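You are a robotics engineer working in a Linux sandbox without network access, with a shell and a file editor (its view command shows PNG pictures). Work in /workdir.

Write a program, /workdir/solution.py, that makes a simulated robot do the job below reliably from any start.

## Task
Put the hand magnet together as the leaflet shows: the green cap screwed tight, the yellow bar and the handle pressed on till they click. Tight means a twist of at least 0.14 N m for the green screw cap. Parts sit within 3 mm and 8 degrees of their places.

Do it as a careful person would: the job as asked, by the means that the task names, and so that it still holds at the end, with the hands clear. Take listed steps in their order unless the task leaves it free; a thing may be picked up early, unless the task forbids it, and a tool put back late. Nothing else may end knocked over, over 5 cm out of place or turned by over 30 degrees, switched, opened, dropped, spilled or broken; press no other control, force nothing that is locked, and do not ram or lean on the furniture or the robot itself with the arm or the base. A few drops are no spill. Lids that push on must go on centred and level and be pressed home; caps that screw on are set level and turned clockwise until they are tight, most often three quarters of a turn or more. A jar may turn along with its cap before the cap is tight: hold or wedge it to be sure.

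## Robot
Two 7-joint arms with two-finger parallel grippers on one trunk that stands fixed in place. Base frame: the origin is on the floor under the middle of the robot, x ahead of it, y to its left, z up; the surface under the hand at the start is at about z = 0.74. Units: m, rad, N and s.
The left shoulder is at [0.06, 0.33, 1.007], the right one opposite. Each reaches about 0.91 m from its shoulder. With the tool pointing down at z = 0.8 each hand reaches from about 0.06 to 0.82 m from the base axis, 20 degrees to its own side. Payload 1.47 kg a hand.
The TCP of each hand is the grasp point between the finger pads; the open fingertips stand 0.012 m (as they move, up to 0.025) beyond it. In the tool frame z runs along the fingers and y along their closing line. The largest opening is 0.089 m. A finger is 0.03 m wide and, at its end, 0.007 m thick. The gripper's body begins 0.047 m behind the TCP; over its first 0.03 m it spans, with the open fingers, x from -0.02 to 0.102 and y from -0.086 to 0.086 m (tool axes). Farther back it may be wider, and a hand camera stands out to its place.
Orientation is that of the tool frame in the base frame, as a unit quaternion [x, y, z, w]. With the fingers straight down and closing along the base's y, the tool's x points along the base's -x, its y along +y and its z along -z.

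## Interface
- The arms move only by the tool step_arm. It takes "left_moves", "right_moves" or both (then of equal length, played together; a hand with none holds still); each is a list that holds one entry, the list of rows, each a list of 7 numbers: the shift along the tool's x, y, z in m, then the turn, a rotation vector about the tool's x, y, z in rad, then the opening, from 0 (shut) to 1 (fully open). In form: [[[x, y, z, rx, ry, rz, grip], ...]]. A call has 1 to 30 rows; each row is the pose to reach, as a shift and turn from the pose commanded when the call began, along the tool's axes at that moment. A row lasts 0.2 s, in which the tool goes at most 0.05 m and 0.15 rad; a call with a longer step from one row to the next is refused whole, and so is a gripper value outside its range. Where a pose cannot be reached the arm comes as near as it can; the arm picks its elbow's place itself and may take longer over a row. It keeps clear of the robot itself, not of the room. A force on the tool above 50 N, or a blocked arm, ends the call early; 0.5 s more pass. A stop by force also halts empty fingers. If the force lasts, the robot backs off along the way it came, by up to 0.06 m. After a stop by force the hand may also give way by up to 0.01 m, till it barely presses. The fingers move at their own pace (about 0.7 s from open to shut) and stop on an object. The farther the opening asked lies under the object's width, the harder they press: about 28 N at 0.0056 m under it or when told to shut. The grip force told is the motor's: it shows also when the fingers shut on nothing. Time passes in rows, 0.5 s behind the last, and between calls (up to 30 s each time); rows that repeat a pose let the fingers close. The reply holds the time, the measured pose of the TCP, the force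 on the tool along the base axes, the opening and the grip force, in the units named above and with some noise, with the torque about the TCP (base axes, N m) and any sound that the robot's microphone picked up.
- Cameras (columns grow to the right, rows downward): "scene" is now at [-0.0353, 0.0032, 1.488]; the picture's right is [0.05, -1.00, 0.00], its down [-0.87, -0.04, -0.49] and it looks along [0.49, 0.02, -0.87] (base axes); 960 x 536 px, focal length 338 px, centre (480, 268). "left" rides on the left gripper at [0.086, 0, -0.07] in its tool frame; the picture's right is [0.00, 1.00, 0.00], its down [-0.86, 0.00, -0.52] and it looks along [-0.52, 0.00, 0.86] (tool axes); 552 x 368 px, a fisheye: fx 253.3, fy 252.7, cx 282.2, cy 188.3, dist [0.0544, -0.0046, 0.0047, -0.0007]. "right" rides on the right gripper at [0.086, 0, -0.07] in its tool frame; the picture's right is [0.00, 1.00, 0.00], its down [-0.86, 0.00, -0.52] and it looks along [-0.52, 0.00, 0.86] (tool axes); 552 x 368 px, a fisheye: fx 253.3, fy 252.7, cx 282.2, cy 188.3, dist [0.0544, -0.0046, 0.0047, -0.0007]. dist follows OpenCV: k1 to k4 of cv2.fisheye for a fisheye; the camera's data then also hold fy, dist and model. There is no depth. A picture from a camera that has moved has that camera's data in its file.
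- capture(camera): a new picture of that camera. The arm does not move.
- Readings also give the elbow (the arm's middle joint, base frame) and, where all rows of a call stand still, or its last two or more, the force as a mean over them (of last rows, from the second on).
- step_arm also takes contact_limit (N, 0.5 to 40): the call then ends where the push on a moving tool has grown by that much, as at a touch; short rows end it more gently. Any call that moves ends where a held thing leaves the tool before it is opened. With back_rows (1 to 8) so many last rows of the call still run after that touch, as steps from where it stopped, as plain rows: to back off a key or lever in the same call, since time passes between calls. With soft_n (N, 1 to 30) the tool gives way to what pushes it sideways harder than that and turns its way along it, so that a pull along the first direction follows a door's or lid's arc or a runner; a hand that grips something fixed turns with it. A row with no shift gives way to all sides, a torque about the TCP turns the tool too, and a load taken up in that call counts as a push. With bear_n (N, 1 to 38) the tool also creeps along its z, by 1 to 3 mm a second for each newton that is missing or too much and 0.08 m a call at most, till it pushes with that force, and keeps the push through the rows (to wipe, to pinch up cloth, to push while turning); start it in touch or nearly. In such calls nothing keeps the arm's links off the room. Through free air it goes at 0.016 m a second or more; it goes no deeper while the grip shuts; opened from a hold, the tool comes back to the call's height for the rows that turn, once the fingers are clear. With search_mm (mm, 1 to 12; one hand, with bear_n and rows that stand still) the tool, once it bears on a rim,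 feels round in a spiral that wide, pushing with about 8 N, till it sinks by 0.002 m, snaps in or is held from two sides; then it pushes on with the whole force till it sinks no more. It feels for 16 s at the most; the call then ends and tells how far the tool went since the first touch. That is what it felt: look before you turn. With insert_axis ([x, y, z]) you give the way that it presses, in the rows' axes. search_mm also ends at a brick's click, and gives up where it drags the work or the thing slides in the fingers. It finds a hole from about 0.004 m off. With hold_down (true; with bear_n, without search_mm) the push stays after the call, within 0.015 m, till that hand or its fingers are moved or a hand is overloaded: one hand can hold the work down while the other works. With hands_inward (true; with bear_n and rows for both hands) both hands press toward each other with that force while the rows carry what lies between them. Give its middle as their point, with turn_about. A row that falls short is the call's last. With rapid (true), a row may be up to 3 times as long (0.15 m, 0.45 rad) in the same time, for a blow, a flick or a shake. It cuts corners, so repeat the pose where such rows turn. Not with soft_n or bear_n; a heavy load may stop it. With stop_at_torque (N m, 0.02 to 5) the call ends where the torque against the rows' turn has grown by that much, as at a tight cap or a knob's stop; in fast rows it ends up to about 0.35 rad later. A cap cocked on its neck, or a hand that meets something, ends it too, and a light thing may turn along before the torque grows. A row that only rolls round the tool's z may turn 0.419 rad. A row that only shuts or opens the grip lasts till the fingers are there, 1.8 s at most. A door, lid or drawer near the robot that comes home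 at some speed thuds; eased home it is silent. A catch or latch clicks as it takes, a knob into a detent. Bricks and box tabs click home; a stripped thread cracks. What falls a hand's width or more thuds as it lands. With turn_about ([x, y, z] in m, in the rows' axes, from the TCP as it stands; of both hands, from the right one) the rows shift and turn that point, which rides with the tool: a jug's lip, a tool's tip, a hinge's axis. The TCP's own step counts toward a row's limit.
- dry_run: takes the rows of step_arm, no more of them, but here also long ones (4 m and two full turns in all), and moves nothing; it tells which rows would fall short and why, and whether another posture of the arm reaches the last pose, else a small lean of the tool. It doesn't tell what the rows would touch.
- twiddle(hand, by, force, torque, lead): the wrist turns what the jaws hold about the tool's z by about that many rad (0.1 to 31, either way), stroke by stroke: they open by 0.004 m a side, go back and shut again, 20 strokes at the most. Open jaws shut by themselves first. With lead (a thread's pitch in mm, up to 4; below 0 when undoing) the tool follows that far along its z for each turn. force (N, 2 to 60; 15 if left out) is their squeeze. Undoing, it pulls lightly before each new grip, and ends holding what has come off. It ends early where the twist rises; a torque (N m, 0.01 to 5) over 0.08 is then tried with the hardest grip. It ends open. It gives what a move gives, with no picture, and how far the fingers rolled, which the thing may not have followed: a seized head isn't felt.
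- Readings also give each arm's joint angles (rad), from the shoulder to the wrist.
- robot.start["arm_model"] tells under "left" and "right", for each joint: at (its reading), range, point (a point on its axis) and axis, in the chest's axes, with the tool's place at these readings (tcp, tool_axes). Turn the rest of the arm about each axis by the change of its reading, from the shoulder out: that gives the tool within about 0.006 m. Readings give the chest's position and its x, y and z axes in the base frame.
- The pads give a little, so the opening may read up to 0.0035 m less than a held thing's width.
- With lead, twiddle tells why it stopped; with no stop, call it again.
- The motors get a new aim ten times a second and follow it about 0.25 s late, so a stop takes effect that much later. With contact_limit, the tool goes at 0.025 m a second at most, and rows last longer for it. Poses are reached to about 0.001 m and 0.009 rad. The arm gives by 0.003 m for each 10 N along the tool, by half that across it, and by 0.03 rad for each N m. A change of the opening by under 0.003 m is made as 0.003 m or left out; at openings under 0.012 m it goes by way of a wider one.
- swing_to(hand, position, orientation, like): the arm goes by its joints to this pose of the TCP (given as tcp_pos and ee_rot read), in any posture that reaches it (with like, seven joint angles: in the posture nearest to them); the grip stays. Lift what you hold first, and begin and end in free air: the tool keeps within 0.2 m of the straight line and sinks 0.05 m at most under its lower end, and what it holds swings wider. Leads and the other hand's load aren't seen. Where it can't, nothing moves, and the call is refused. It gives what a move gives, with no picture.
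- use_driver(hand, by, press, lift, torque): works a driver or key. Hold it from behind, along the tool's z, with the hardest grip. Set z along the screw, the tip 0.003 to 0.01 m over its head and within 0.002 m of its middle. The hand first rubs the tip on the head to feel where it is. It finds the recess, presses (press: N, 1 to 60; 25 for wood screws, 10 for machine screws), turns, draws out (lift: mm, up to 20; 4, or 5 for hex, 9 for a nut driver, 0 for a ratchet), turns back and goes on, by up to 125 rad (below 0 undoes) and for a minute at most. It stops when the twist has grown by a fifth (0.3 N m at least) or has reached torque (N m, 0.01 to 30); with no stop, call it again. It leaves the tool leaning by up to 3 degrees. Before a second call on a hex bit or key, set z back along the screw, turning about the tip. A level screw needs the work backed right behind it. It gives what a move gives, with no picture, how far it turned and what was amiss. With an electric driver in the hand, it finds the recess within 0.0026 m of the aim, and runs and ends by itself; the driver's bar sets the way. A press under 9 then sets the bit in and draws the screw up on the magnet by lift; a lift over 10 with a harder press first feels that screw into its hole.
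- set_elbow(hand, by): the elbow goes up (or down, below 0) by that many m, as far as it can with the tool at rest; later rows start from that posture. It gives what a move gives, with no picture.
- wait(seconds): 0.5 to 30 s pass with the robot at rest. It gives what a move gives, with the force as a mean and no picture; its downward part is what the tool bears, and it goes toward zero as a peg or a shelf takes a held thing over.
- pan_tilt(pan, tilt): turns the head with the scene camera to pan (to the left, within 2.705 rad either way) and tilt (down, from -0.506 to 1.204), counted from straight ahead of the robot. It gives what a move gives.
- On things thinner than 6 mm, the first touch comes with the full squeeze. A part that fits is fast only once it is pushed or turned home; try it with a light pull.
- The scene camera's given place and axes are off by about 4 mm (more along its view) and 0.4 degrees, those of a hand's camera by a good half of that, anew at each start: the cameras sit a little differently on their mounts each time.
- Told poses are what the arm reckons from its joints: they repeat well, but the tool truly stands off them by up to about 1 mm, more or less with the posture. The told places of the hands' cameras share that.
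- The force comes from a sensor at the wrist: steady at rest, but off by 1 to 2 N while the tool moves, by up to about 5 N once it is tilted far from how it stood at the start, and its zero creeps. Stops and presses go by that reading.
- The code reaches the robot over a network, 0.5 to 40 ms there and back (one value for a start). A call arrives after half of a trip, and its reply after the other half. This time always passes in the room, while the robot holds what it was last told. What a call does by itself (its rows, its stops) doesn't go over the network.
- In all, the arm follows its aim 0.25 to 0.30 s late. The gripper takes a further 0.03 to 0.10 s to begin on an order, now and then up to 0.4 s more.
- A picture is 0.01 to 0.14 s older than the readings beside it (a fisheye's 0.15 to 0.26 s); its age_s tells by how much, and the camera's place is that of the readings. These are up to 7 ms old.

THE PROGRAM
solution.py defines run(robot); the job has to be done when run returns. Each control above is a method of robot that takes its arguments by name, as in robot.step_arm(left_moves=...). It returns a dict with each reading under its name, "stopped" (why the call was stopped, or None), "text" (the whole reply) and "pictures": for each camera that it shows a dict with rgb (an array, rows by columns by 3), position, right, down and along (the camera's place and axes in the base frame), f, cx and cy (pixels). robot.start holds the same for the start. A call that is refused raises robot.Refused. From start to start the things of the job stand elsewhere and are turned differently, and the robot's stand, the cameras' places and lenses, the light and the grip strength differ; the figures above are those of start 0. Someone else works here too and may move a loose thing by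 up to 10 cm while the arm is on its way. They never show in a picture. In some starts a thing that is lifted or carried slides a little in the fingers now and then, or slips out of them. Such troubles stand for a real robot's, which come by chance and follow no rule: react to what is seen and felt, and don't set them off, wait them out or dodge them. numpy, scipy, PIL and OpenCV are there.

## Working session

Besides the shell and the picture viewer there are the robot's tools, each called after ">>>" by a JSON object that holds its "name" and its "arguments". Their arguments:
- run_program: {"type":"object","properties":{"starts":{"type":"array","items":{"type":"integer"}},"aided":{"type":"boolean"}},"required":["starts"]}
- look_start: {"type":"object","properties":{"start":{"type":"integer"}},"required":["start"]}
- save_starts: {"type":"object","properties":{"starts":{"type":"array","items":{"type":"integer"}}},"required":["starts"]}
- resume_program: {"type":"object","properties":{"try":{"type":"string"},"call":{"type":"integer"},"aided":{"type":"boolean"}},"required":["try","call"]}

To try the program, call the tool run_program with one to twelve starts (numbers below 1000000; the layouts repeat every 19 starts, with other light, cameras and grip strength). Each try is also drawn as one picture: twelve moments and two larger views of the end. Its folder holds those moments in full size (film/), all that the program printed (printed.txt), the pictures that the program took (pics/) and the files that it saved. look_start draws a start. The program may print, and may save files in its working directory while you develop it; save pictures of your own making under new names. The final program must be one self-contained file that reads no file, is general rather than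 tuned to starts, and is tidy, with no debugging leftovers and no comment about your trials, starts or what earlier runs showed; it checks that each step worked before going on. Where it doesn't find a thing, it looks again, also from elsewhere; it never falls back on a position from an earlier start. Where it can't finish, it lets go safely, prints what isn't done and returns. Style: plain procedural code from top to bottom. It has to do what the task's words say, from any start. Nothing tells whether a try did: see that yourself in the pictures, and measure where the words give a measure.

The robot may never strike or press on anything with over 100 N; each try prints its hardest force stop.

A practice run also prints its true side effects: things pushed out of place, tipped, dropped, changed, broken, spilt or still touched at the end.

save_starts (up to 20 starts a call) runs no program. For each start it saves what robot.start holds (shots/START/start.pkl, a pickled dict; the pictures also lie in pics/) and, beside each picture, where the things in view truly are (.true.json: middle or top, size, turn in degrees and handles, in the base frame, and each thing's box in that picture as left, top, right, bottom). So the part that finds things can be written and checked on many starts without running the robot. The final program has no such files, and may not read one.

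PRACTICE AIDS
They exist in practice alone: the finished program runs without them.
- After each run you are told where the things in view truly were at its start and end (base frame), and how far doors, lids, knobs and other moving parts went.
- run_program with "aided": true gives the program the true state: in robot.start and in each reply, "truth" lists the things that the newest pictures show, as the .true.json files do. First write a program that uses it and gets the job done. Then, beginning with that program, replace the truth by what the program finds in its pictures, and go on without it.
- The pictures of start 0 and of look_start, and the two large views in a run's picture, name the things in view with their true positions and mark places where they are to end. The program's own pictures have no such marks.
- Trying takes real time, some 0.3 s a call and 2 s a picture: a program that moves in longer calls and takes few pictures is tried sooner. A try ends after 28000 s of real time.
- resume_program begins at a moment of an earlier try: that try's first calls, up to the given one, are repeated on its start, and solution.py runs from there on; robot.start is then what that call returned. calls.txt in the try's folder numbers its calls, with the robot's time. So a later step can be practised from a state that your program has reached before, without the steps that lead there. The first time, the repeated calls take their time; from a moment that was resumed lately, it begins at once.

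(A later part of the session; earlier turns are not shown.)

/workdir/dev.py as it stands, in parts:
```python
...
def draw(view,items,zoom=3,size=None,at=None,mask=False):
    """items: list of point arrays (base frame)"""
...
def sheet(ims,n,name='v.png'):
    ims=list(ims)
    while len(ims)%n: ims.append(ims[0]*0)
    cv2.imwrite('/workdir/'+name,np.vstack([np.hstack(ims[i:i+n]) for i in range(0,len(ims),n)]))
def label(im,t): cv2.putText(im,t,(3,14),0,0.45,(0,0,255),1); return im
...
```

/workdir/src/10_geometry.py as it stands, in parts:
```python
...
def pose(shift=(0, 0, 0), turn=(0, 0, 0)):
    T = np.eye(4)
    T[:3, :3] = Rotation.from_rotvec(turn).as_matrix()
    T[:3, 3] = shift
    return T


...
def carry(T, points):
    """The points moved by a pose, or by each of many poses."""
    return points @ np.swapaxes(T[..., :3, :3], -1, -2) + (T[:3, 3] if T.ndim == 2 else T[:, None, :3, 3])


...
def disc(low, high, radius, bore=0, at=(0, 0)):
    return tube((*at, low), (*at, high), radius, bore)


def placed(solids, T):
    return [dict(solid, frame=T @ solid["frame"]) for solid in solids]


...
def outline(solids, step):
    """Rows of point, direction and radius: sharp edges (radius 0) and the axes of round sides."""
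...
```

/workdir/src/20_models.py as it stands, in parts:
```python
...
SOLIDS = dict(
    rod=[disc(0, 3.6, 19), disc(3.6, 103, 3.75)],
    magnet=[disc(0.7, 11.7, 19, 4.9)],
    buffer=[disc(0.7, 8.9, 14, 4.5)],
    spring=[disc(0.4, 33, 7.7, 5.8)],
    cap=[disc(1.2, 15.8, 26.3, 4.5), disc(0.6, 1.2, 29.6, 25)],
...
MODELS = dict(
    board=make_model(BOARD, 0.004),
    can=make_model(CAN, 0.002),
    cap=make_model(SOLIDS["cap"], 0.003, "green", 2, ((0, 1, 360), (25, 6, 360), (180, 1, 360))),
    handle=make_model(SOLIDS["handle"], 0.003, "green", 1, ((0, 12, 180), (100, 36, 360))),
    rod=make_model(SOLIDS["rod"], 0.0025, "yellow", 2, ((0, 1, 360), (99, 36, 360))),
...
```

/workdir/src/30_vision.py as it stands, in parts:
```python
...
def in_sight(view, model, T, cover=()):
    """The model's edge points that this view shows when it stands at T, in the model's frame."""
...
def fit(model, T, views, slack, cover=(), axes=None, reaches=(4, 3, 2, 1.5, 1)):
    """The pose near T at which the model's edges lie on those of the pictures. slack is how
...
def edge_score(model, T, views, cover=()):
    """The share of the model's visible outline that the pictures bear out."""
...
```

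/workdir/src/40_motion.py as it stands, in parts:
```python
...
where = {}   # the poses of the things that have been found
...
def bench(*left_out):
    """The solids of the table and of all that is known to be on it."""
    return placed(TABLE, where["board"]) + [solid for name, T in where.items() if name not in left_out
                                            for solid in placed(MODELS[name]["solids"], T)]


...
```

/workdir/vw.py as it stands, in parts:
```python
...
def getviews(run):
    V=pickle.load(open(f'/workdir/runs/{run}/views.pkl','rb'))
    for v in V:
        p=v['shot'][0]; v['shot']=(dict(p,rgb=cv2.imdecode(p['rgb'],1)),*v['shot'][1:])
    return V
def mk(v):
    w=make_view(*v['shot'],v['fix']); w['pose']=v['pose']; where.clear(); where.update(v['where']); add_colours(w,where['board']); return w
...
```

View /workdir/runs/014_start0/film.png

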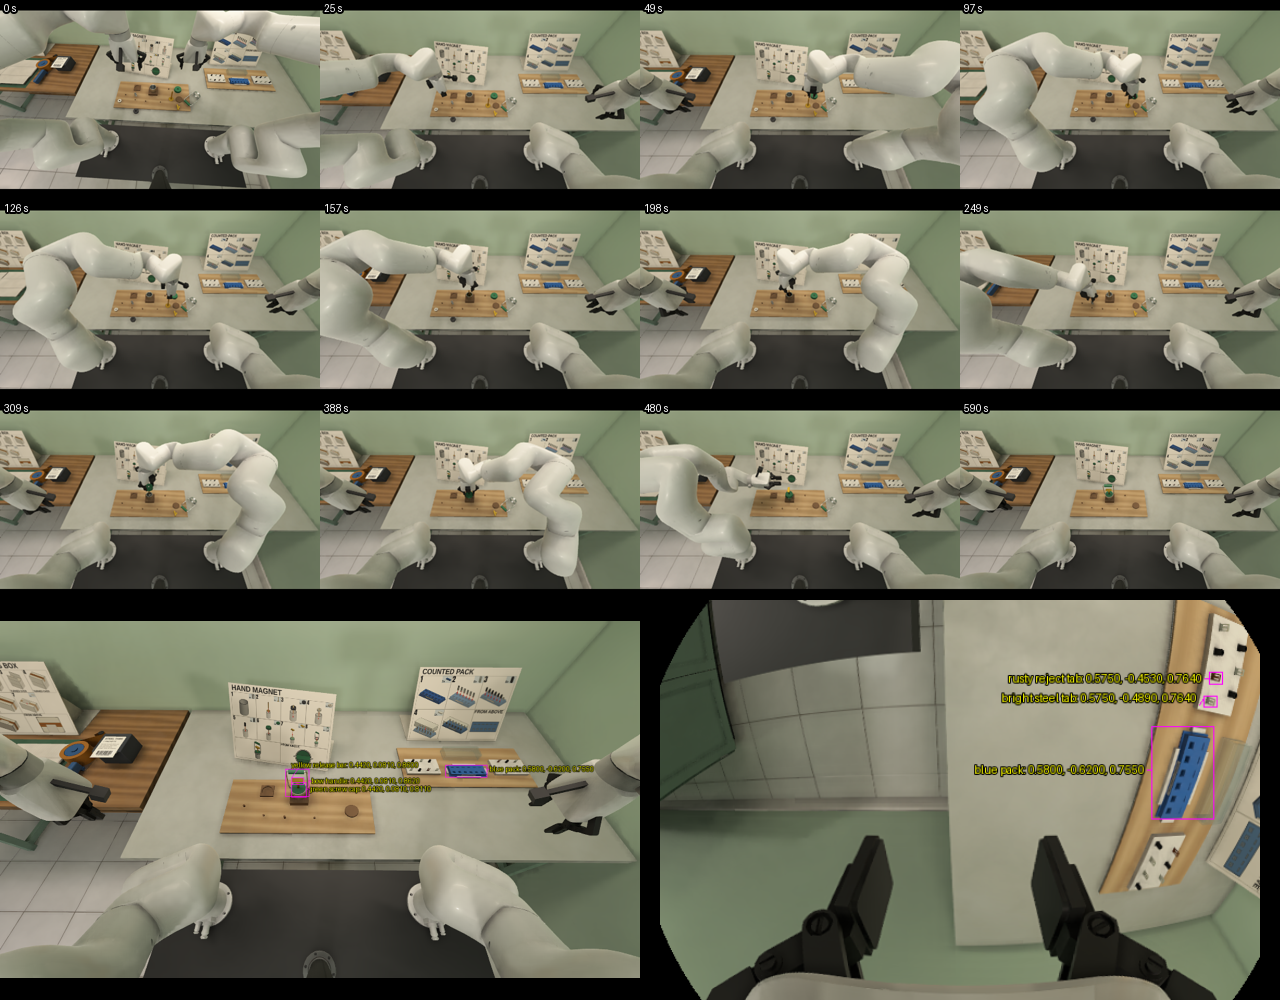

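```bash
cd /workdir; sed -n '/thread bar 0.0022/,$p' runs/014_start0/log.txt | grep -v "^  view" | cut -c1-220 | head -120
```

```text
thread bar 0.0022 0.0 foot 0.8514 low 0.8460
    #283 475s step_arm left  [442.4  99.  865.3] F [0.1, -0.1, -1.7] T [-0.28, -0.01, -0.01] w 0.0486 0.2   
    #284 476s step_arm left  [442.5 144.1 865.5] F [0.1, -0.2, -1.5] T [-0.26, 0.0, -0.01] w 0.0486 0.1   
hanging 0.70 bar [440.3  81.4 862.1] tilt 0.7 yaw 0.6 ERR [-2.7  0.4  1.1] true tilt 0 yaw 0.0
sitting 0.70 bar [440.3  81.3 862. ] tilt 0.8 yaw 0.7 ERR [-2.7  0.3  1. ] true tilt 0 yaw 0.0
heading bar 89.2071571051548
    #287 479s step_arm left  [442.5 144.  865.7] F [-0.1, -0.2, -1.6] T [-0.26, 0.0, 0.02] w 0.0369 0.1   
    #288 480s step_arm left  [441.9 143.9 959. ] F [-0.1, -0.2, -1.6] T [-0.28, -0.01, 0.01] w 0.0369 0.1   
    #289 483s swing_to left  [405.6 128.3 972.4] F [0.1, -0.5, -0.7] T [0.01, 0.04, -0.02] w 0.0369 0.0   [ 0.4 -0.1  0.   2.2  0.3  1.3 -0.4]
    #290 485s swing_to left  [441.   80.5 924.6] F [0.1, -0.4, -0.5] T [0.02, 0.02, -0.01] w 0.0369 0.0   [ 0.4  0.   0.2  2.2 -0.   1.   0.6]
    #291 486s step_arm left  [441.   80.4 917.1] F [0.1, -0.5, -0.7] T [0.06, 0.0, 0.0] w 0.0369 0.1   
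to turn bar [440.7  80.1 859.5] tilt 0.4 yaw -0.3 ERR [-2.3 -0.9 -1.5] true tilt 0 yaw 0.0
    #294 490s step_arm left {'contact_limit': 3} [441.4  80.9 885.2] F [0.2, -0.5, -0.5] T [0.05, 0.03, 0.01] w 0.0369 0.1   
    #295 491s step_arm left  [441.1  81.1 886.5] F [0.3, -0.5, -0.4] T [0.05, 0.05, 0.02] w 0.016 16.5   
    #296 494s step_arm left  [441.2  80.9 886.4] F [0.3, -0.9, -0.6] T [0.07, 0.0, 0.01] w 0.016 16.9   
    #297 496s step_arm left  [441.2  80.9 886.4] F [0.1, -0.6, -0.5] T [0.05, 0.0, 0.01] w 0.0361 0.1   
    #298 497s step_arm left  [441.3  80.8 931.8] F [0.1, -0.2, -0.8] T [0.0, 0.03, 0.0] w 0.0365 0.0   
turned bar [440.   80.5 859. ] tilt 0.7 yaw 89.6 ERR [-2.  -1.5 -2. ] true tilt 0 yaw 90.0
heading bar 0.35279081279450963
    #301 499s step_arm left  [441.3  80.7 931.4] F [0.1, -0.3, -0.6] T [0.01, 0.01, 0.01] w 0.0 21.2   
    #302 500s step_arm left  [441.9  81.7 908.9] F [0.1, -0.7, -0.4] T [0.07, 0.02, 0.01] w 0.0 21.5   
    #303 503s step_arm left {'contact_limit': 2} [442.5  80.9 895.7] F [0.0, -0.5, 0.1] T [0.05, 0.0, 0.01] w 0.0 21.5  stopped in row 11 (left hand): the force on the tool changed by as much as was asked; the commanded 
    #304 505s step_arm left {'bear_n': 10} [444.   79.8 895.4] F [-2.1, 0.7, 11.2] T [0.18, 0.12, 0.0] w 0.0 22.1   
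    #305 507s step_arm left {'bear_n': 17} [443.5  80.  895.2] F [-1.5, 0.4, 16.9] T [0.2, 0.11, 0.01] w 0.0 21.6   
    #306 509s step_arm left {'bear_n': 24} [443.5  80.2 894.9] F [-1.6, 0.2, 23.5] T [0.17, 0.15, 0.02] w 0.0 22.0   
    #307 511s step_arm left {'bear_n': 31} [443.2  80.4 893.9] F [-2.0, 0.7, 29.5] T [0.2, 0.14, 0.01] w 0.0 21.9 snap  
    #308 514s step_arm left {'bear_n': 1} [437.6  83.4 895. ] F [0.3, -0.8, -0.5] T [0.08, 0.05, 0.01] w 0.0 21.6   
    #309 515s step_arm left  [442.4  81.5 933.8] F [0.0, -0.7, -0.6] T [0.07, -0.02, 0.01] w 0.0 21.8   
===== handle after call 309 real 803s
PLAN handle left merit 12.8 pick lean 3 place lean 100 cam up 0.00 heading 405 open 0.033 depth 6.2 aside -0.0 hold 0.105 low 0.801 [ 0.97  0.58  0.1   1.66 -0.05  0.95 -1.34] [ 0.47 -0.23 -0.14  2.97  2.69  1.38 -1.43]
    #310 518s step_arm left  [442.5  81.5 934.1] F [0.2, -0.7, -0.4] T [0.07, 0.01, 0.01] w 0.0327 0.0   
    #311 523s swing_to left  [ 353.4 -178.3  924.8] F [0.2, -0.4, -0.5] T [0.04, 0.04, 0.02] w 0.0327 0.1   [ 1.   0.5  0.1  1.5 -0.   1.2 -1.4]
    #312 525s step_arm left  [ 353.5 -179.2  821.4] F [0.0, -0.4, -0.1] T [0.03, 0.0, 0.01] w 0.0327 0.1   
there 0.61 handle [ 380.7 -211.5  763.6] tilt 97.4 yaw -139.9 ERR [-2.3  0.5 -0.4] true tilt 97 yaw -140.0
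    #315 529s step_arm left {'contact_limit': 4} [ 351.8 -175.6  776.1] F [0.1, -0.4, -0.4] T [0.03, 0.01, 0.02] w 0.0327 0.1   
there 0.60 handle [ 381.  -211.8  762.4] tilt 97.3 yaw -139.7 ERR [-2.   0.2 -1.6] true tilt 97 yaw -140.0
    #318 532s step_arm left  [ 351.7 -175.7  776.4] F [0.0, -0.6, -0.4] T [0.05, 0.0, 0.0] w 0.0327 0.0   
    #319 533s step_arm left  [ 351.7 -175.7  776.2] F [0.0, -0.4, -0.5] T [0.05, 0.02, 0.0] w 0.0179 28.2   
    #320 535s step_arm left  [ 351.2 -174.8  967.7] F [0.0, -0.3, -1.0] T [0.03, -0.01, 0.01] w 0.0179 28.6   
    #321 539s swing_to left  [ 426.1   95.1 1032.5] F [0.3, 0.0, -1.9] T [-0.18, -0.15, -0.02] w 0.0179 27.9   [ 0.5 -0.4 -0.1  3.   2.7  1.2 -1.4]
    #322 540s step_arm left  [426.1  95.3 986.4] F [0.3, 0.0, -1.9] T [-0.17, -0.15, -0.03] w 0.0179 27.6   
    #323 541s step_arm left  [426.3  94.9 987.1] F [0.2, 0.0, -1.8] T [-0.16, -0.14, -0.02] w 0.0179 28.4   
in hand handle [0.43 0.56] [-1.5  0.4  1.3][-0.  -0.5 -0. ] [-0.7  2.   0.3][-0.3  1.2  0.1]
held handle [436.8  80.3 943. ] tilt 0.4 yaw 46.0 ERR [-2.2 -1.7  1. ] true tilt 0 yaw 45.0
goal 0.51 cap [439.9  79.1 811. ] tilt 0.0 yaw 0.0 ERR [-2.1 -1.9  0. ] true tilt 0 yaw 13.0
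    #326 545s step_arm left {'contact_limit': 4} [430.   94.1 936.2] F [0.2, 0.1, -1.6] T [-0.15, -0.12, -0.02] w 0.0179 27.6   
    #327 550s step_arm left {'contact_limit': 3} [429.8  93.9 908.4] F [-0.2, 0.3, -0.9] T [-0.21, -0.13, -0.01] w 0.0179 27.9  stopped in row 22 (left hand): the force on the tool changed by as much as was asked; the co
thread handle 0.0 0.0 foot 0.8070 low 0.8010
    #328 551s step_arm left  [429.8  93.9 908.4] F [0.2, 0.3, -1.4] T [-0.18, -0.16, -0.04] w 0.0255 0.1   
    #329 552s step_arm left  [398.7 126.8 900.8] F [0.1, 0.0, -1.4] T [-0.18, -0.15, 0.0] w 0.0255 0.0   
hanging 0.62 handle [440.1  81.1 864.1] tilt 0.1 yaw 43.6 ERR [-1.9  0.1  1.1] true tilt 0 yaw 44.0
sitting 0.62 handle [440.1  81.1 864.1] tilt 0.1 yaw 43.6 ERR [-1.9  0.1  1.1] true tilt 0 yaw 44.0
heading handle 46.30229801087535
    #332 555s step_arm left  [398.8 125.8 900.6] F [0.2, 0.1, -1.4] T [-0.18, -0.16, -0.02] w 0.0376 0.0   
    #333 557s step_arm left  [ 397.7  125.5 1098. ] F [0.3, 0.3, -1.6] T [-0.17, -0.18, -0.06] w 0.0376 0.1   
    #334 560s swing_to left  [ 442.8   79.9 1044.2] F [-0.1, -0.4, -0.5] T [0.04, -0.01, 0.01] w 0.0376 0.1   [ 0.5 -0.1  0.1  1.9  0.   1.3 -1.8]
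    #335 562s step_arm left  [442.7  80.5 960.9] F [0.1, -0.1, -0.5] T [-0.01, -0.01, 0.02] w 0.0376 0.1   
to turn handle [440.   80.6 862.7] tilt 0.1 yaw 43.4 ERR [-2.  -0.4 -0.3] true tilt 0 yaw 44.0
    #338 565s step_arm left {'contact_limit': 3} [441.3  81.6 929.1] F [0.1, -0.2, -0.5] T [0.0, 0.02, 0.0] w 0.0376 0.2   
    #339 567s step_arm left  [441.7  81.9 930.2] F [0.1, -0.2, 2.0] T [0.05, 0.05, 0.01] w 0.0179 17.8   
    #340 569s step_arm left  [441.5  81.5 930.1] F [0.3, 0.0, 2.1] T [0.02, 0.03, 0.0] w 0.0179 17.5   
    #341 570s step_arm left  [441.9  81.7 929.4] F [0.1, 0.0, -0.5] T [-0.04, 0.02, 0.02] w 0.0376 0.0   
    #342 572s step_arm left  [442.1  81.6 974.7] F [0.2, -0.1, -0.5] T [-0.02, 0.02, 0.02] w 0.0376 0.1   
turned handle [439.2  80.5 862.6] tilt 0.2 yaw 90.1 ERR [-2.8 -1.5 -0.4] true tilt 0 yaw 90.0
heading handle -0.16216653833318162
    #345 574s step_arm left  [442.   81.5 974.3] F [0.2, -0.1, -0.5] T [-0.01, 0.03, 0.02] w 0.0 22.4   
    #346 575s step_arm left  [441.   82.4 958.8] F [0.2, -0.1, -0.7] T [-0.01, 0.04, 0.03] w 0.0 22.2   
    #347 578s step_arm left {'contact_limit': 2} [441.2  82.3 944.4] F [0.0, 0.0, 0.2] T [-0.01, 0.02, 0.02] w 0.0 22.9  stopped in row 13 (left hand): the force on the tool changed by as much as was asked; the commanded
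    #348 580s step_arm left {'bear_n': 10} [442.   81.7 944. ] F [-0.6, 0.9, 9.6] T [0.1, 0.01, 0.0] w 0.0 21.6   
    #349 582s step_arm left {'bear_n': 17} [443.1  81.7 943.1] F [0.0, 1.9, 16.7] T [0.21, -0.01, 0.01] w 0.0 22.3   
    #350 584s step_arm left {'bear_n': 24} [442.1  81.9 942.7] F [-2.1, 2.1, 23.5] T [0.34, 0.0, 0.01] w 0.0 21.8 snap  
    #351 586s step_arm left {'bear_n': 1} [437.7  83.9 943.9] F [0.8, -0.7, 1.9] T [-0.06, 0.03, 0.02] w 0.0 22.1   
    #352 587s step_arm left  [440.1  82.4 982.1] F [0.1, -0.1, -0.8] T [-0.02, 0.03, 0.01] w 0.0 22.2   
    #353 590s swing_to left  [ 220.2  551.5 1019.5] F [0.2, -0.2, -0.5] T [0.01, 0.02, 0.01] w 0.0 22.8   [-0.5 -0.8 -0.3  2.5 -0.2  1.4 -2.3]
END real 926s ['rod', 'magnet', 'buffer', 'spring', 'cap', 'bar', 'handle']
```

```bash
cd /workdir; cat vw.py dev.py; grep -n "view\|goal\|thread" runs/014_start0/log.txt | cut -c1-170; tail -5 runs/014_start0/calls.txt; cat runs/014_start0/printed.txt | head
```

```text
# vw.py RUN_startS idx [idx...] [z=zoom] -> v.png overlays of logged views
from dev import *
def getviews(run):
    V=pickle.load(open(f'/workdir/runs/{run}/views.pkl','rb'))
    for v in V:
        p=v['shot'][0]; v['shot']=(dict(p,rgb=cv2.imdecode(p['rgb'],1)),*v['shot'][1:])
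    return V
def mk(v):
    w=make_view(*v['shot'],v['fix']); w['pose']=v['pose']; where.clear(); where.update(v['where']); add_colours(w,where['board']); return w
if __name__=='__main__':
    V=getviews(sys.argv[1]); ims=[]; crop=[int(a[2:]) for a in sys.argv if a.startswith('c=')]
    for i in [int(a) for a in sys.argv[2:] if '=' not in a]:
        v=V[i]; w=mk(v); items=[carry(T,in_sight(w,MODELS[n],T,bench(n))[0]) for tag,n,T in v['marks']]
        if crop: im=draw(w,items,zoom=520/crop[0],size=crop[0],at=None if sum(map(len,items)) else v['shot'][1][:3,3])
        else: im=draw(w,items+[carry(where['board'],in_sight(w,MODELS['board'],where['board'],bench('board')[1:])[0])],zoom=1.4)
        ims.append(label(im,'%d '%i+' '.join(t+' '+n for t,n,_ in v['marks'])))
    sheet(ims,min(len(ims),3 if crop else 2))
import glob,pickle,sys,time
exec('\n'.join(open(f).read() for f in sorted(glob.glob('/workdir/src/*.py'))+['/workdir/dev_hooks.py']))
log=print
np.set_printoptions(precision=2,suppress=True,linewidth=200)
def toolpose(v):
    T=np.eye(4); T[:3,:3]=Rotation.from_quat(v['quat']).as_matrix(); T[:3,3]=v['tcp']; return T
def load(s,fix=None,run='011'):
    V=pickle.load(open(f'/workdir/runs/{run}_start{s}/views.pkl','rb')); out=[]
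    for v in V:
        w=make_view(v['pic']) if v['hand']=='scene' else make_view(v['pic'],toolpose(v),v['w'],fix[v['hand']] if fix else np.eye(4))
        w.update(tag=v['tag'],hand=v['hand'],raw=v); out.append(w)
    return out,{t['name']:t for v in V for t in v['truth']}
def draw(view,items,zoom=3,size=None,at=None,mask=False):
    """items: list of point arrays (base frame)"""
    px=[project(view,p) for p in items if len(p)]
    im=np.ascontiguousarray(np.uint8(view['rgb'])[:,:,::-1])
    if mask: im[view["free"]<.5]//=2
    if size:
        c=project(view,np.array(at)) if at is not None else np.vstack(px).mean(0); o=np.round(c-size/2)
        im=cv2.warpAffine(im,np.float32([[1,0,-o[0]],[0,1,-o[1]]]),(size,size))
    else: o=np.zeros(2)
    im=cv2.resize(im,None,fx=zoom,fy=zoom,interpolation=cv2.INTER_CUBIC)
    for k,P in enumerate(px):
        for u in ((P-o+.5)*zoom-.5): cv2.circle(im,(int(round(u[0])),int(round(u[1]))),1 if zoom>2.5 else 0,[(0,0,255),(255,0,0),(255,0,255),(0,255,255)][k%4],-1)
    return im
def sheet(ims,n,name='v.png'):
    ims=list(ims)
    while len(ims)%n: ims.append(ims[0]*0)
    cv2.imwrite('/workdir/'+name,np.vstack([np.hstack(ims[i:i+n]) for i in range(0,len(ims),n)]))
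def label(im,t): cv2.putText(im,t,(3,14),0,0.45,(0,0,255),1); return im
NAMES=dict(cap='green screw cap',handle='bow handle',rod='brass pull rod',bar='yellow release bar',magnet='ring magnet',buffer='buffer ring',spring='return spring',can='magnet can',board='magnet work board')
MID=dict(cap=.008,handle=.0572,rod=.052,bar=.010,magnet=.006,buffer=.0045,spring=.0165,can=.031)
def err(n,P,T):
    t=T[NAMES[n]]; e=(carry(P,MID[n]*Z)-t['centre'])*1e3; tilt=np.degrees(np.arccos(P[2,2]))
    return e,tilt-t['tilt']
def register(v,B):
    B1=fit(MODELS['board'],B,[v],reaches=(4,3,2,1.5,1),slack=(.002,)*3+(.008,)*3)
    v['pose']=B@np.linalg.inv(B1)@v['pose']; add_colours(v,B)
7:  view 0 left drift [-0.04 -0.04  0.52] [-0.17  0.28  0.04] board 0.72 n 170
11:  view 1 left drift [-0.25  0.28  0.98] [-0.12  0.23  0.04] board 0.72 n 105
20:  view 2 left drift [0.61 0.86 0.6 ] [-0.15  0.16 -0.01] board 0.68 n 527
23:goal 0.64 rod [440.4  80.6 807. ] tilt 0.0 yaw -15.3 ERR [-0.6  0.6  0. ] true tilt 0 yaw 129.0
26:thread buffer 0.0 0.0 foot 0.8267 low 0.8125
30:  view 3 left drift [0.48 0.58 0.78] [-0.09  0.16 -0.03] board 0.71 n 512
39:  view 4 left drift [0.45 1.04 1.1 ] [-0.18  0.01 -0.  ] board 0.72 n 359
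42:  view 5 left drift [0.4  1.12 1.17] [-0.13  0.07  0.  ] board 0.74 n 265
50:  view 6 left drift [-0.01  0.29  1.02] [-0.04  0.   -0.14] board 0.71 n 630
53:goal 0.58 rod [437.5  80.4 807. ] tilt 0.0 yaw -15.3 ERR [-2.5  0.4  0. ] true tilt 0 yaw 129.0
56:thread spring 0.0 0.0 foot 0.8268 low 0.8010
60:  view 7 left drift [0.36 0.5  1.21] [-0.05  0.07 -0.05] board 0.74 n 642
70:  view 8 right drift [-1.89 -0.38  0.1 ] [-0.01 -0.01 -0.24] board 0.71 n 194
73:  view 9 right drift [-1.75 -0.33  0.38] [-0.04  0.02 -0.23] board 0.65 n 104
80:  view 10 right drift [-0.07 -0.34  0.14] [-0.07  0.2  -0.25] board 0.69 n 422
83:goal 0.34 rod [435.8  77.3 807. ] tilt 0.0 yaw -15.3 ERR [-4.2 -2.7  0. ] true tilt 0 yaw 129.0
86:thread cap 0.0 0.0 foot 0.8485 low 0.8050
88:  view 11 right drift [-0.03 -0.22  0.13] [-0.02  0.21 -0.29] board 0.70 n 411
91:goal 0.42 rod [438.3  79.8 807. ] tilt 0.0 yaw -15.3 ERR [-2.7 -0.2  0. ] true tilt 0 yaw 129.0
94:thread cap 0.0 0.0 foot 0.8071 low 0.8050
97:  view 12 right drift [-0.2  -0.26  0.2 ] [ 0.03  0.16 -0.26] board 0.73 n 410
104:  view 13 right drift [-0.26 -1.07  0.49] [ 0.02 -0.09 -0.23] board 0.75 n 438
133:  view 14 right drift [-1.52 -1.51  0.27] [-0.    0.14 -0.29] board 0.73 n 509
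143:  view 15 left drift [-2.48 -1.02  0.77] [ 0.05 -0.19  0.  ] board 0.71 n 159
146:  view 16 left drift [-2.23 -1.12  1.01] [ 0.07 -0.1   0.06] board 0.65 n 109
155:  view 17 left drift [-0.95  0.07 -0.6 ] [-0.05  0.02 -0.2 ] board 0.62 n 160
158:goal 0.54 rod [439.6  79.1 807. ] tilt 0.0 yaw -15.3 ERR [-2.4 -2.9  0. ] true tilt 0 yaw 129.0
161:thread bar 0.0 0.0 foot 0.8576 low 0.8460
163:  view 18 left drift [-0.9  -0.04 -0.45] [-0.06  0.01 -0.21] board 0.64 n 154
166:goal 0.53 rod [439.9  78.4 807. ] tilt 0.0 yaw -15.3 ERR [-2.1 -3.6  0. ] true tilt 0 yaw 129.0
169:thread bar 0.0 0.0 foot 0.8586 low 0.8460
171:  view 19 left drift [-0.91  0.12 -0.49] [-0.04  0.01 -0.22] board 0.64 n 153
174:goal 0.53 rod [439.6  78.4 807. ] tilt 0.0 yaw -15.3 ERR [-2.4 -3.6  0. ] true tilt 0 yaw 129.0
177:thread bar 0.0011 0.0 foot 0.8570 low 0.8460
179:  view 20 left drift [-0.97  0.18 -0.41] [-0.04 -0.   -0.19] board 0.63 n 153
182:goal 0.54 rod [439.8  78.5 807. ] tilt 0.0 yaw -15.3 ERR [-2.2 -3.5  0. ] true tilt 0 yaw 129.0
185:thread bar -0.0011 0.0 foot 0.8592 low 0.8460
187:  view 21 left drift [-0.88  0.29 -0.41] [-0.05  0.01 -0.2 ] board 0.63 n 153
190:goal 0.47 rod [439.7  78.2 807. ] tilt 0.0 yaw -15.3 ERR [-2.3 -3.8  0. ] true tilt 0 yaw 129.0
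193:thread bar 0.0 0.0011 foot 0.8578 low 0.8460
195:  view 22 left drift [-0.91  0.11 -0.55] [-0.04  0.   -0.2 ] board 0.64 n 154
198:goal 0.50 rod [439.8  78.4 807. ] tilt 0.0 yaw -15.3 ERR [-2.2 -2.6 -0. ] true tilt 0 yaw 129.0
201:thread bar 0.0 -0.0011 foot 0.8580 low 0.8460
203:  view 23 left drift [-1.25  0.14 -0.35] [-0.02 -0.01 -0.19] board 0.63 n 151
206:goal 0.56 rod [439.8  78.1 807. ] tilt 0.0 yaw -15.3 ERR [-2.2 -2.9 -0. ] true tilt 0 yaw 129.0
209:thread bar 0.0022 0.0 foot 0.8514 low 0.8460
212:  view 24 left drift [-0.48  0.45 -0.45] [-0.12  0.03 -0.25] board 0.70 n 263
221:  view 25 left drift [-0.59 -0.63  1.23] [-0.05  0.03 -0.07] board 0.73 n 741
228:  view 26 left drift [-2.07 -0.74  0.47] [ 0.11 -0.01  0.06] board 0.71 n 369
245:  view 27 left drift [-1.24 -0.24 -0.57] [ 0.13  0.   -0.05] board 0.70 n 469
248:  view 28 left drift [-1.   -0.21 -1.35] [ 0.18  0.1  -0.06] board 0.60 n 337
256:  view 29 left drift [-2.06 -1.11 -1.21] [ 0.05  0.11 -0.06] board 0.40 n 161
259:goal 0.51 cap [439.9  79.1 811. ] tilt 0.0 yaw 0.0 ERR [-2.1 -1.9  0. ] true tilt 0 yaw 13.0
262:thread handle 0.0 0.0 foot 0.8070 low 0.8010
265:  view 30 left drift [-2.37  0.71 -1.11] [-0.2   0.09  0.09] board 0.70 n 260
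273:  view 31 left drift [-1.37 -1.58  0.59] [ 0.04  0.08 -0.07] board 0.68 n 477
280:  view 32 left drift [-1.1  -1.85  0.15] [ 0.06  0.13 -0.05] board 0.72 n 392
349 582.1 s step_arm
350 584.3 s step_arm
351 586.4 s step_arm
352 587.4 s step_arm
353 589.7 s swing_to
```

```bash
cd /workdir; export OMP_NUM_THREADS=1; python vw.py 014_start0 6 10 11 17 23 29 c=150
```

```text
(no output)
```

View /workdir/v.png

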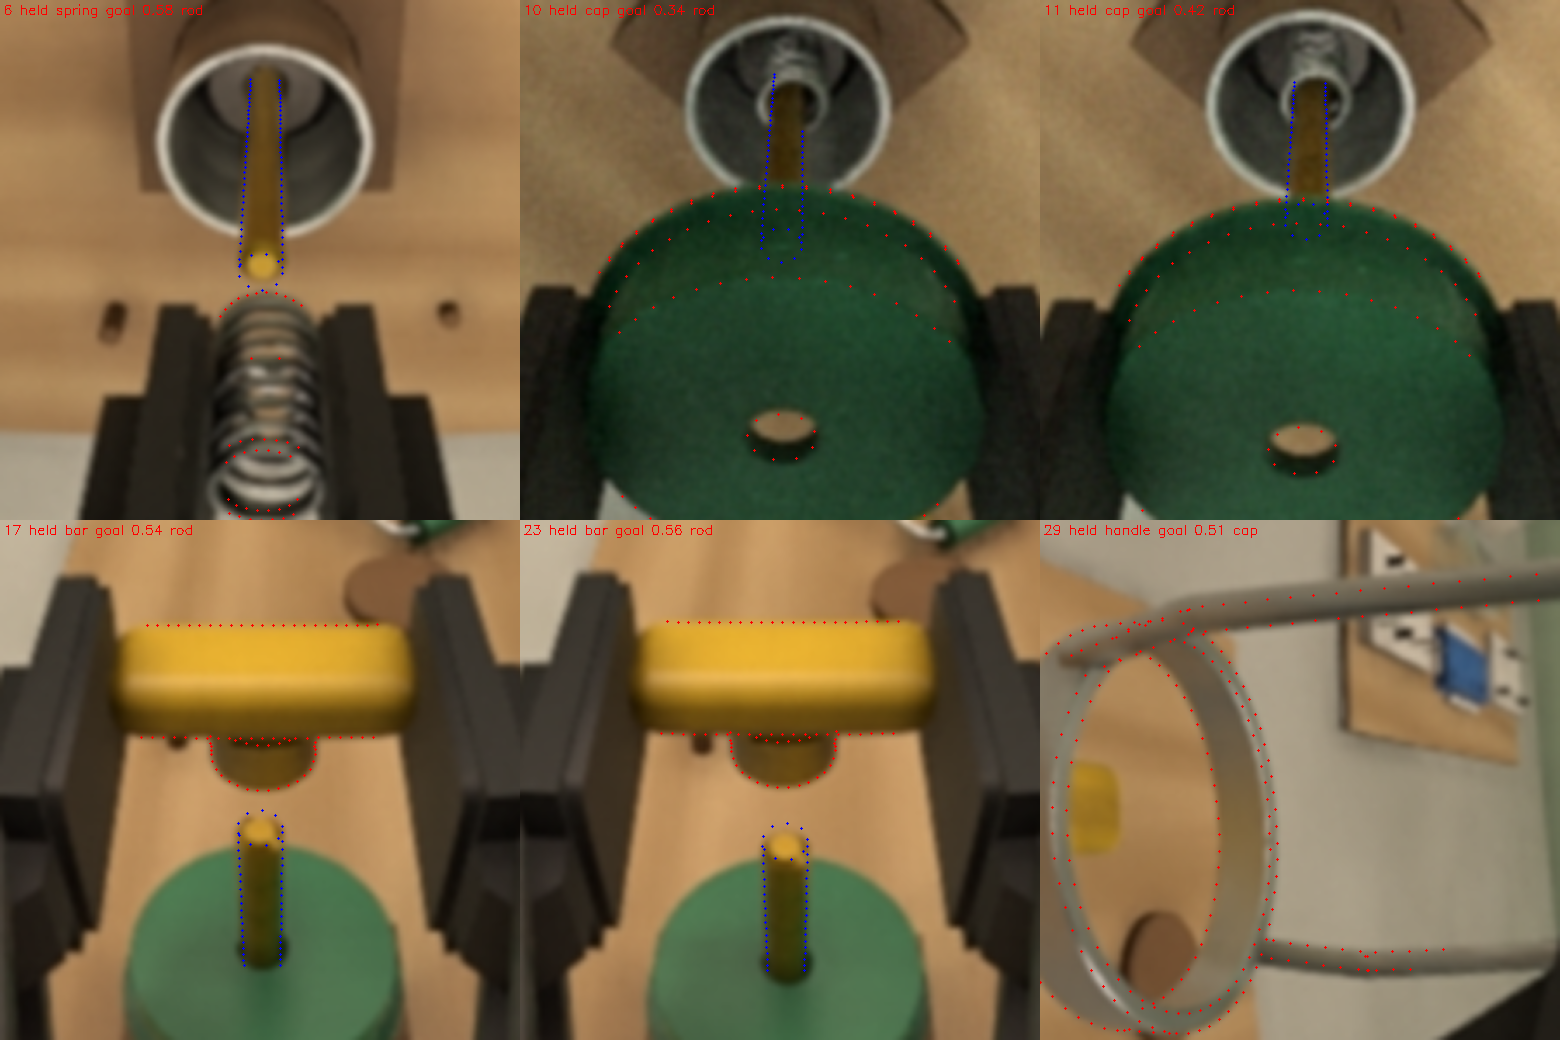

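```bash
cd /workdir; export OMP_NUM_THREADS=1
python - <<'E'
import re
p='src/20_models.py'; s=open(p).read()
s=s.replace("rod=[disc(0, 3.6, 19), disc(3.6, 103, 3.75)],","rod=[disc(0, 3.6, 19), disc(3.6, 102.7, 3.75), disc(102.7, 104, 2.65)],")
open(p,'w').write(s)
E
cat > t17.py <<'E'
from vw import *
V=getviews('014_start0')
ims=[]
for i in (2,3,6,7,12,14,17,18,20,23):
    v=V[i]; w=mk(v)
    held=[(n,T) for t,n,T in v['marks'] if t=='held']
    cover=bench('rod')+[s for n,T in held for s in placed(MODELS[n]['solids'],T)]
    can=where['can'][:3,3]
    T0=pose((*can[:2],.755))
    out=[]
    for step in (0.0025,0.001):
      M=dict(MODELS['rod'],edges=np.r_[outline(SOLIDS['rod'][:2],0.0025),outline(SOLIDS['rod'][2:],step)])
      for tilt in (1e-6,0.015):
        T=fit(M,T0,[w],(.003,.003,1e-6,tilt,tilt,1e-6),cover,pose(carry(T0,Z*.104)))
        out.append((carry(T,Z*.104)-can)[:2]*1e3)
    print(i,[n for n,_ in held],*out,'held',[(T[:3,3]-can)[:2]*1e3 for _,T in held], edge_score(M,T,[w],cover))
    ims.append(label(draw(w,[carry(T,in_sight(w,M,T,cover)[0])],zoom=8,size=50,at=carry(T,Z*.1)),str(i)))
sheet(ims,5)
E
python t17.py
```

```text
2 ['buffer'] [0.54 0.34] [0.45 0.23] [0.47 0.37] [0.38 0.26] held [array([-0.63, -0.23])] 0.626207624597338
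3 [] [0.39 0.04] [ 0.34 -0.05] [0.28 0.09] [ 0.28 -0.  ] held [] 0.6618203642079843
6 ['spring'] [-0.19 -0.58] [-0.17 -0.54] [ 0.04 -0.57] [ 0.03 -0.55] held [array([-4.05, -1.2 ])] 0.6399162588939417
7 [] [ 0.89 -0.47] [ 0.87 -0.35] [ 0.73 -0.47] [ 0.72 -0.36] held [] 0.5824177002283818
12 [] [ 0.56 -0.54] [ 0.58 -0.55] [ 0.47 -0.63] [ 0.46 -0.63] held [] 0.5344342506173116
14 [] [ 0.76 -0.15] [ 0.75 -0.17] [ 0.65 -0.09] [ 0.66 -0.08] held [] 0.6568560230693566
17 ['bar'] [ 0.48 -1.05] [ 0.44 -1.05] [ 0.49 -0.92] [ 0.47 -0.93] held [array([-0.18,  1.47])] 0.568024597004224
18 ['bar'] [ 0.68 -1.69] [ 0.6  -1.68] [ 0.71 -1.62] [ 0.69 -1.61] held [array([ 0.31, -1.94])] 0.5968416861974947
20 ['bar'] [ 0.63 -1.29] [ 0.49 -1.34] [ 0.65 -1.25] [ 0.55 -1.25] held [array([ 0.16, -2.33])] 0.5705852280250887
23 ['bar'] [ 0.66 -1.24] [ 0.62 -1.23] [ 0.67 -1.19] [ 0.66 -1.29] held [array([ 0.86, -2.48])] 0.5953613456371528
```

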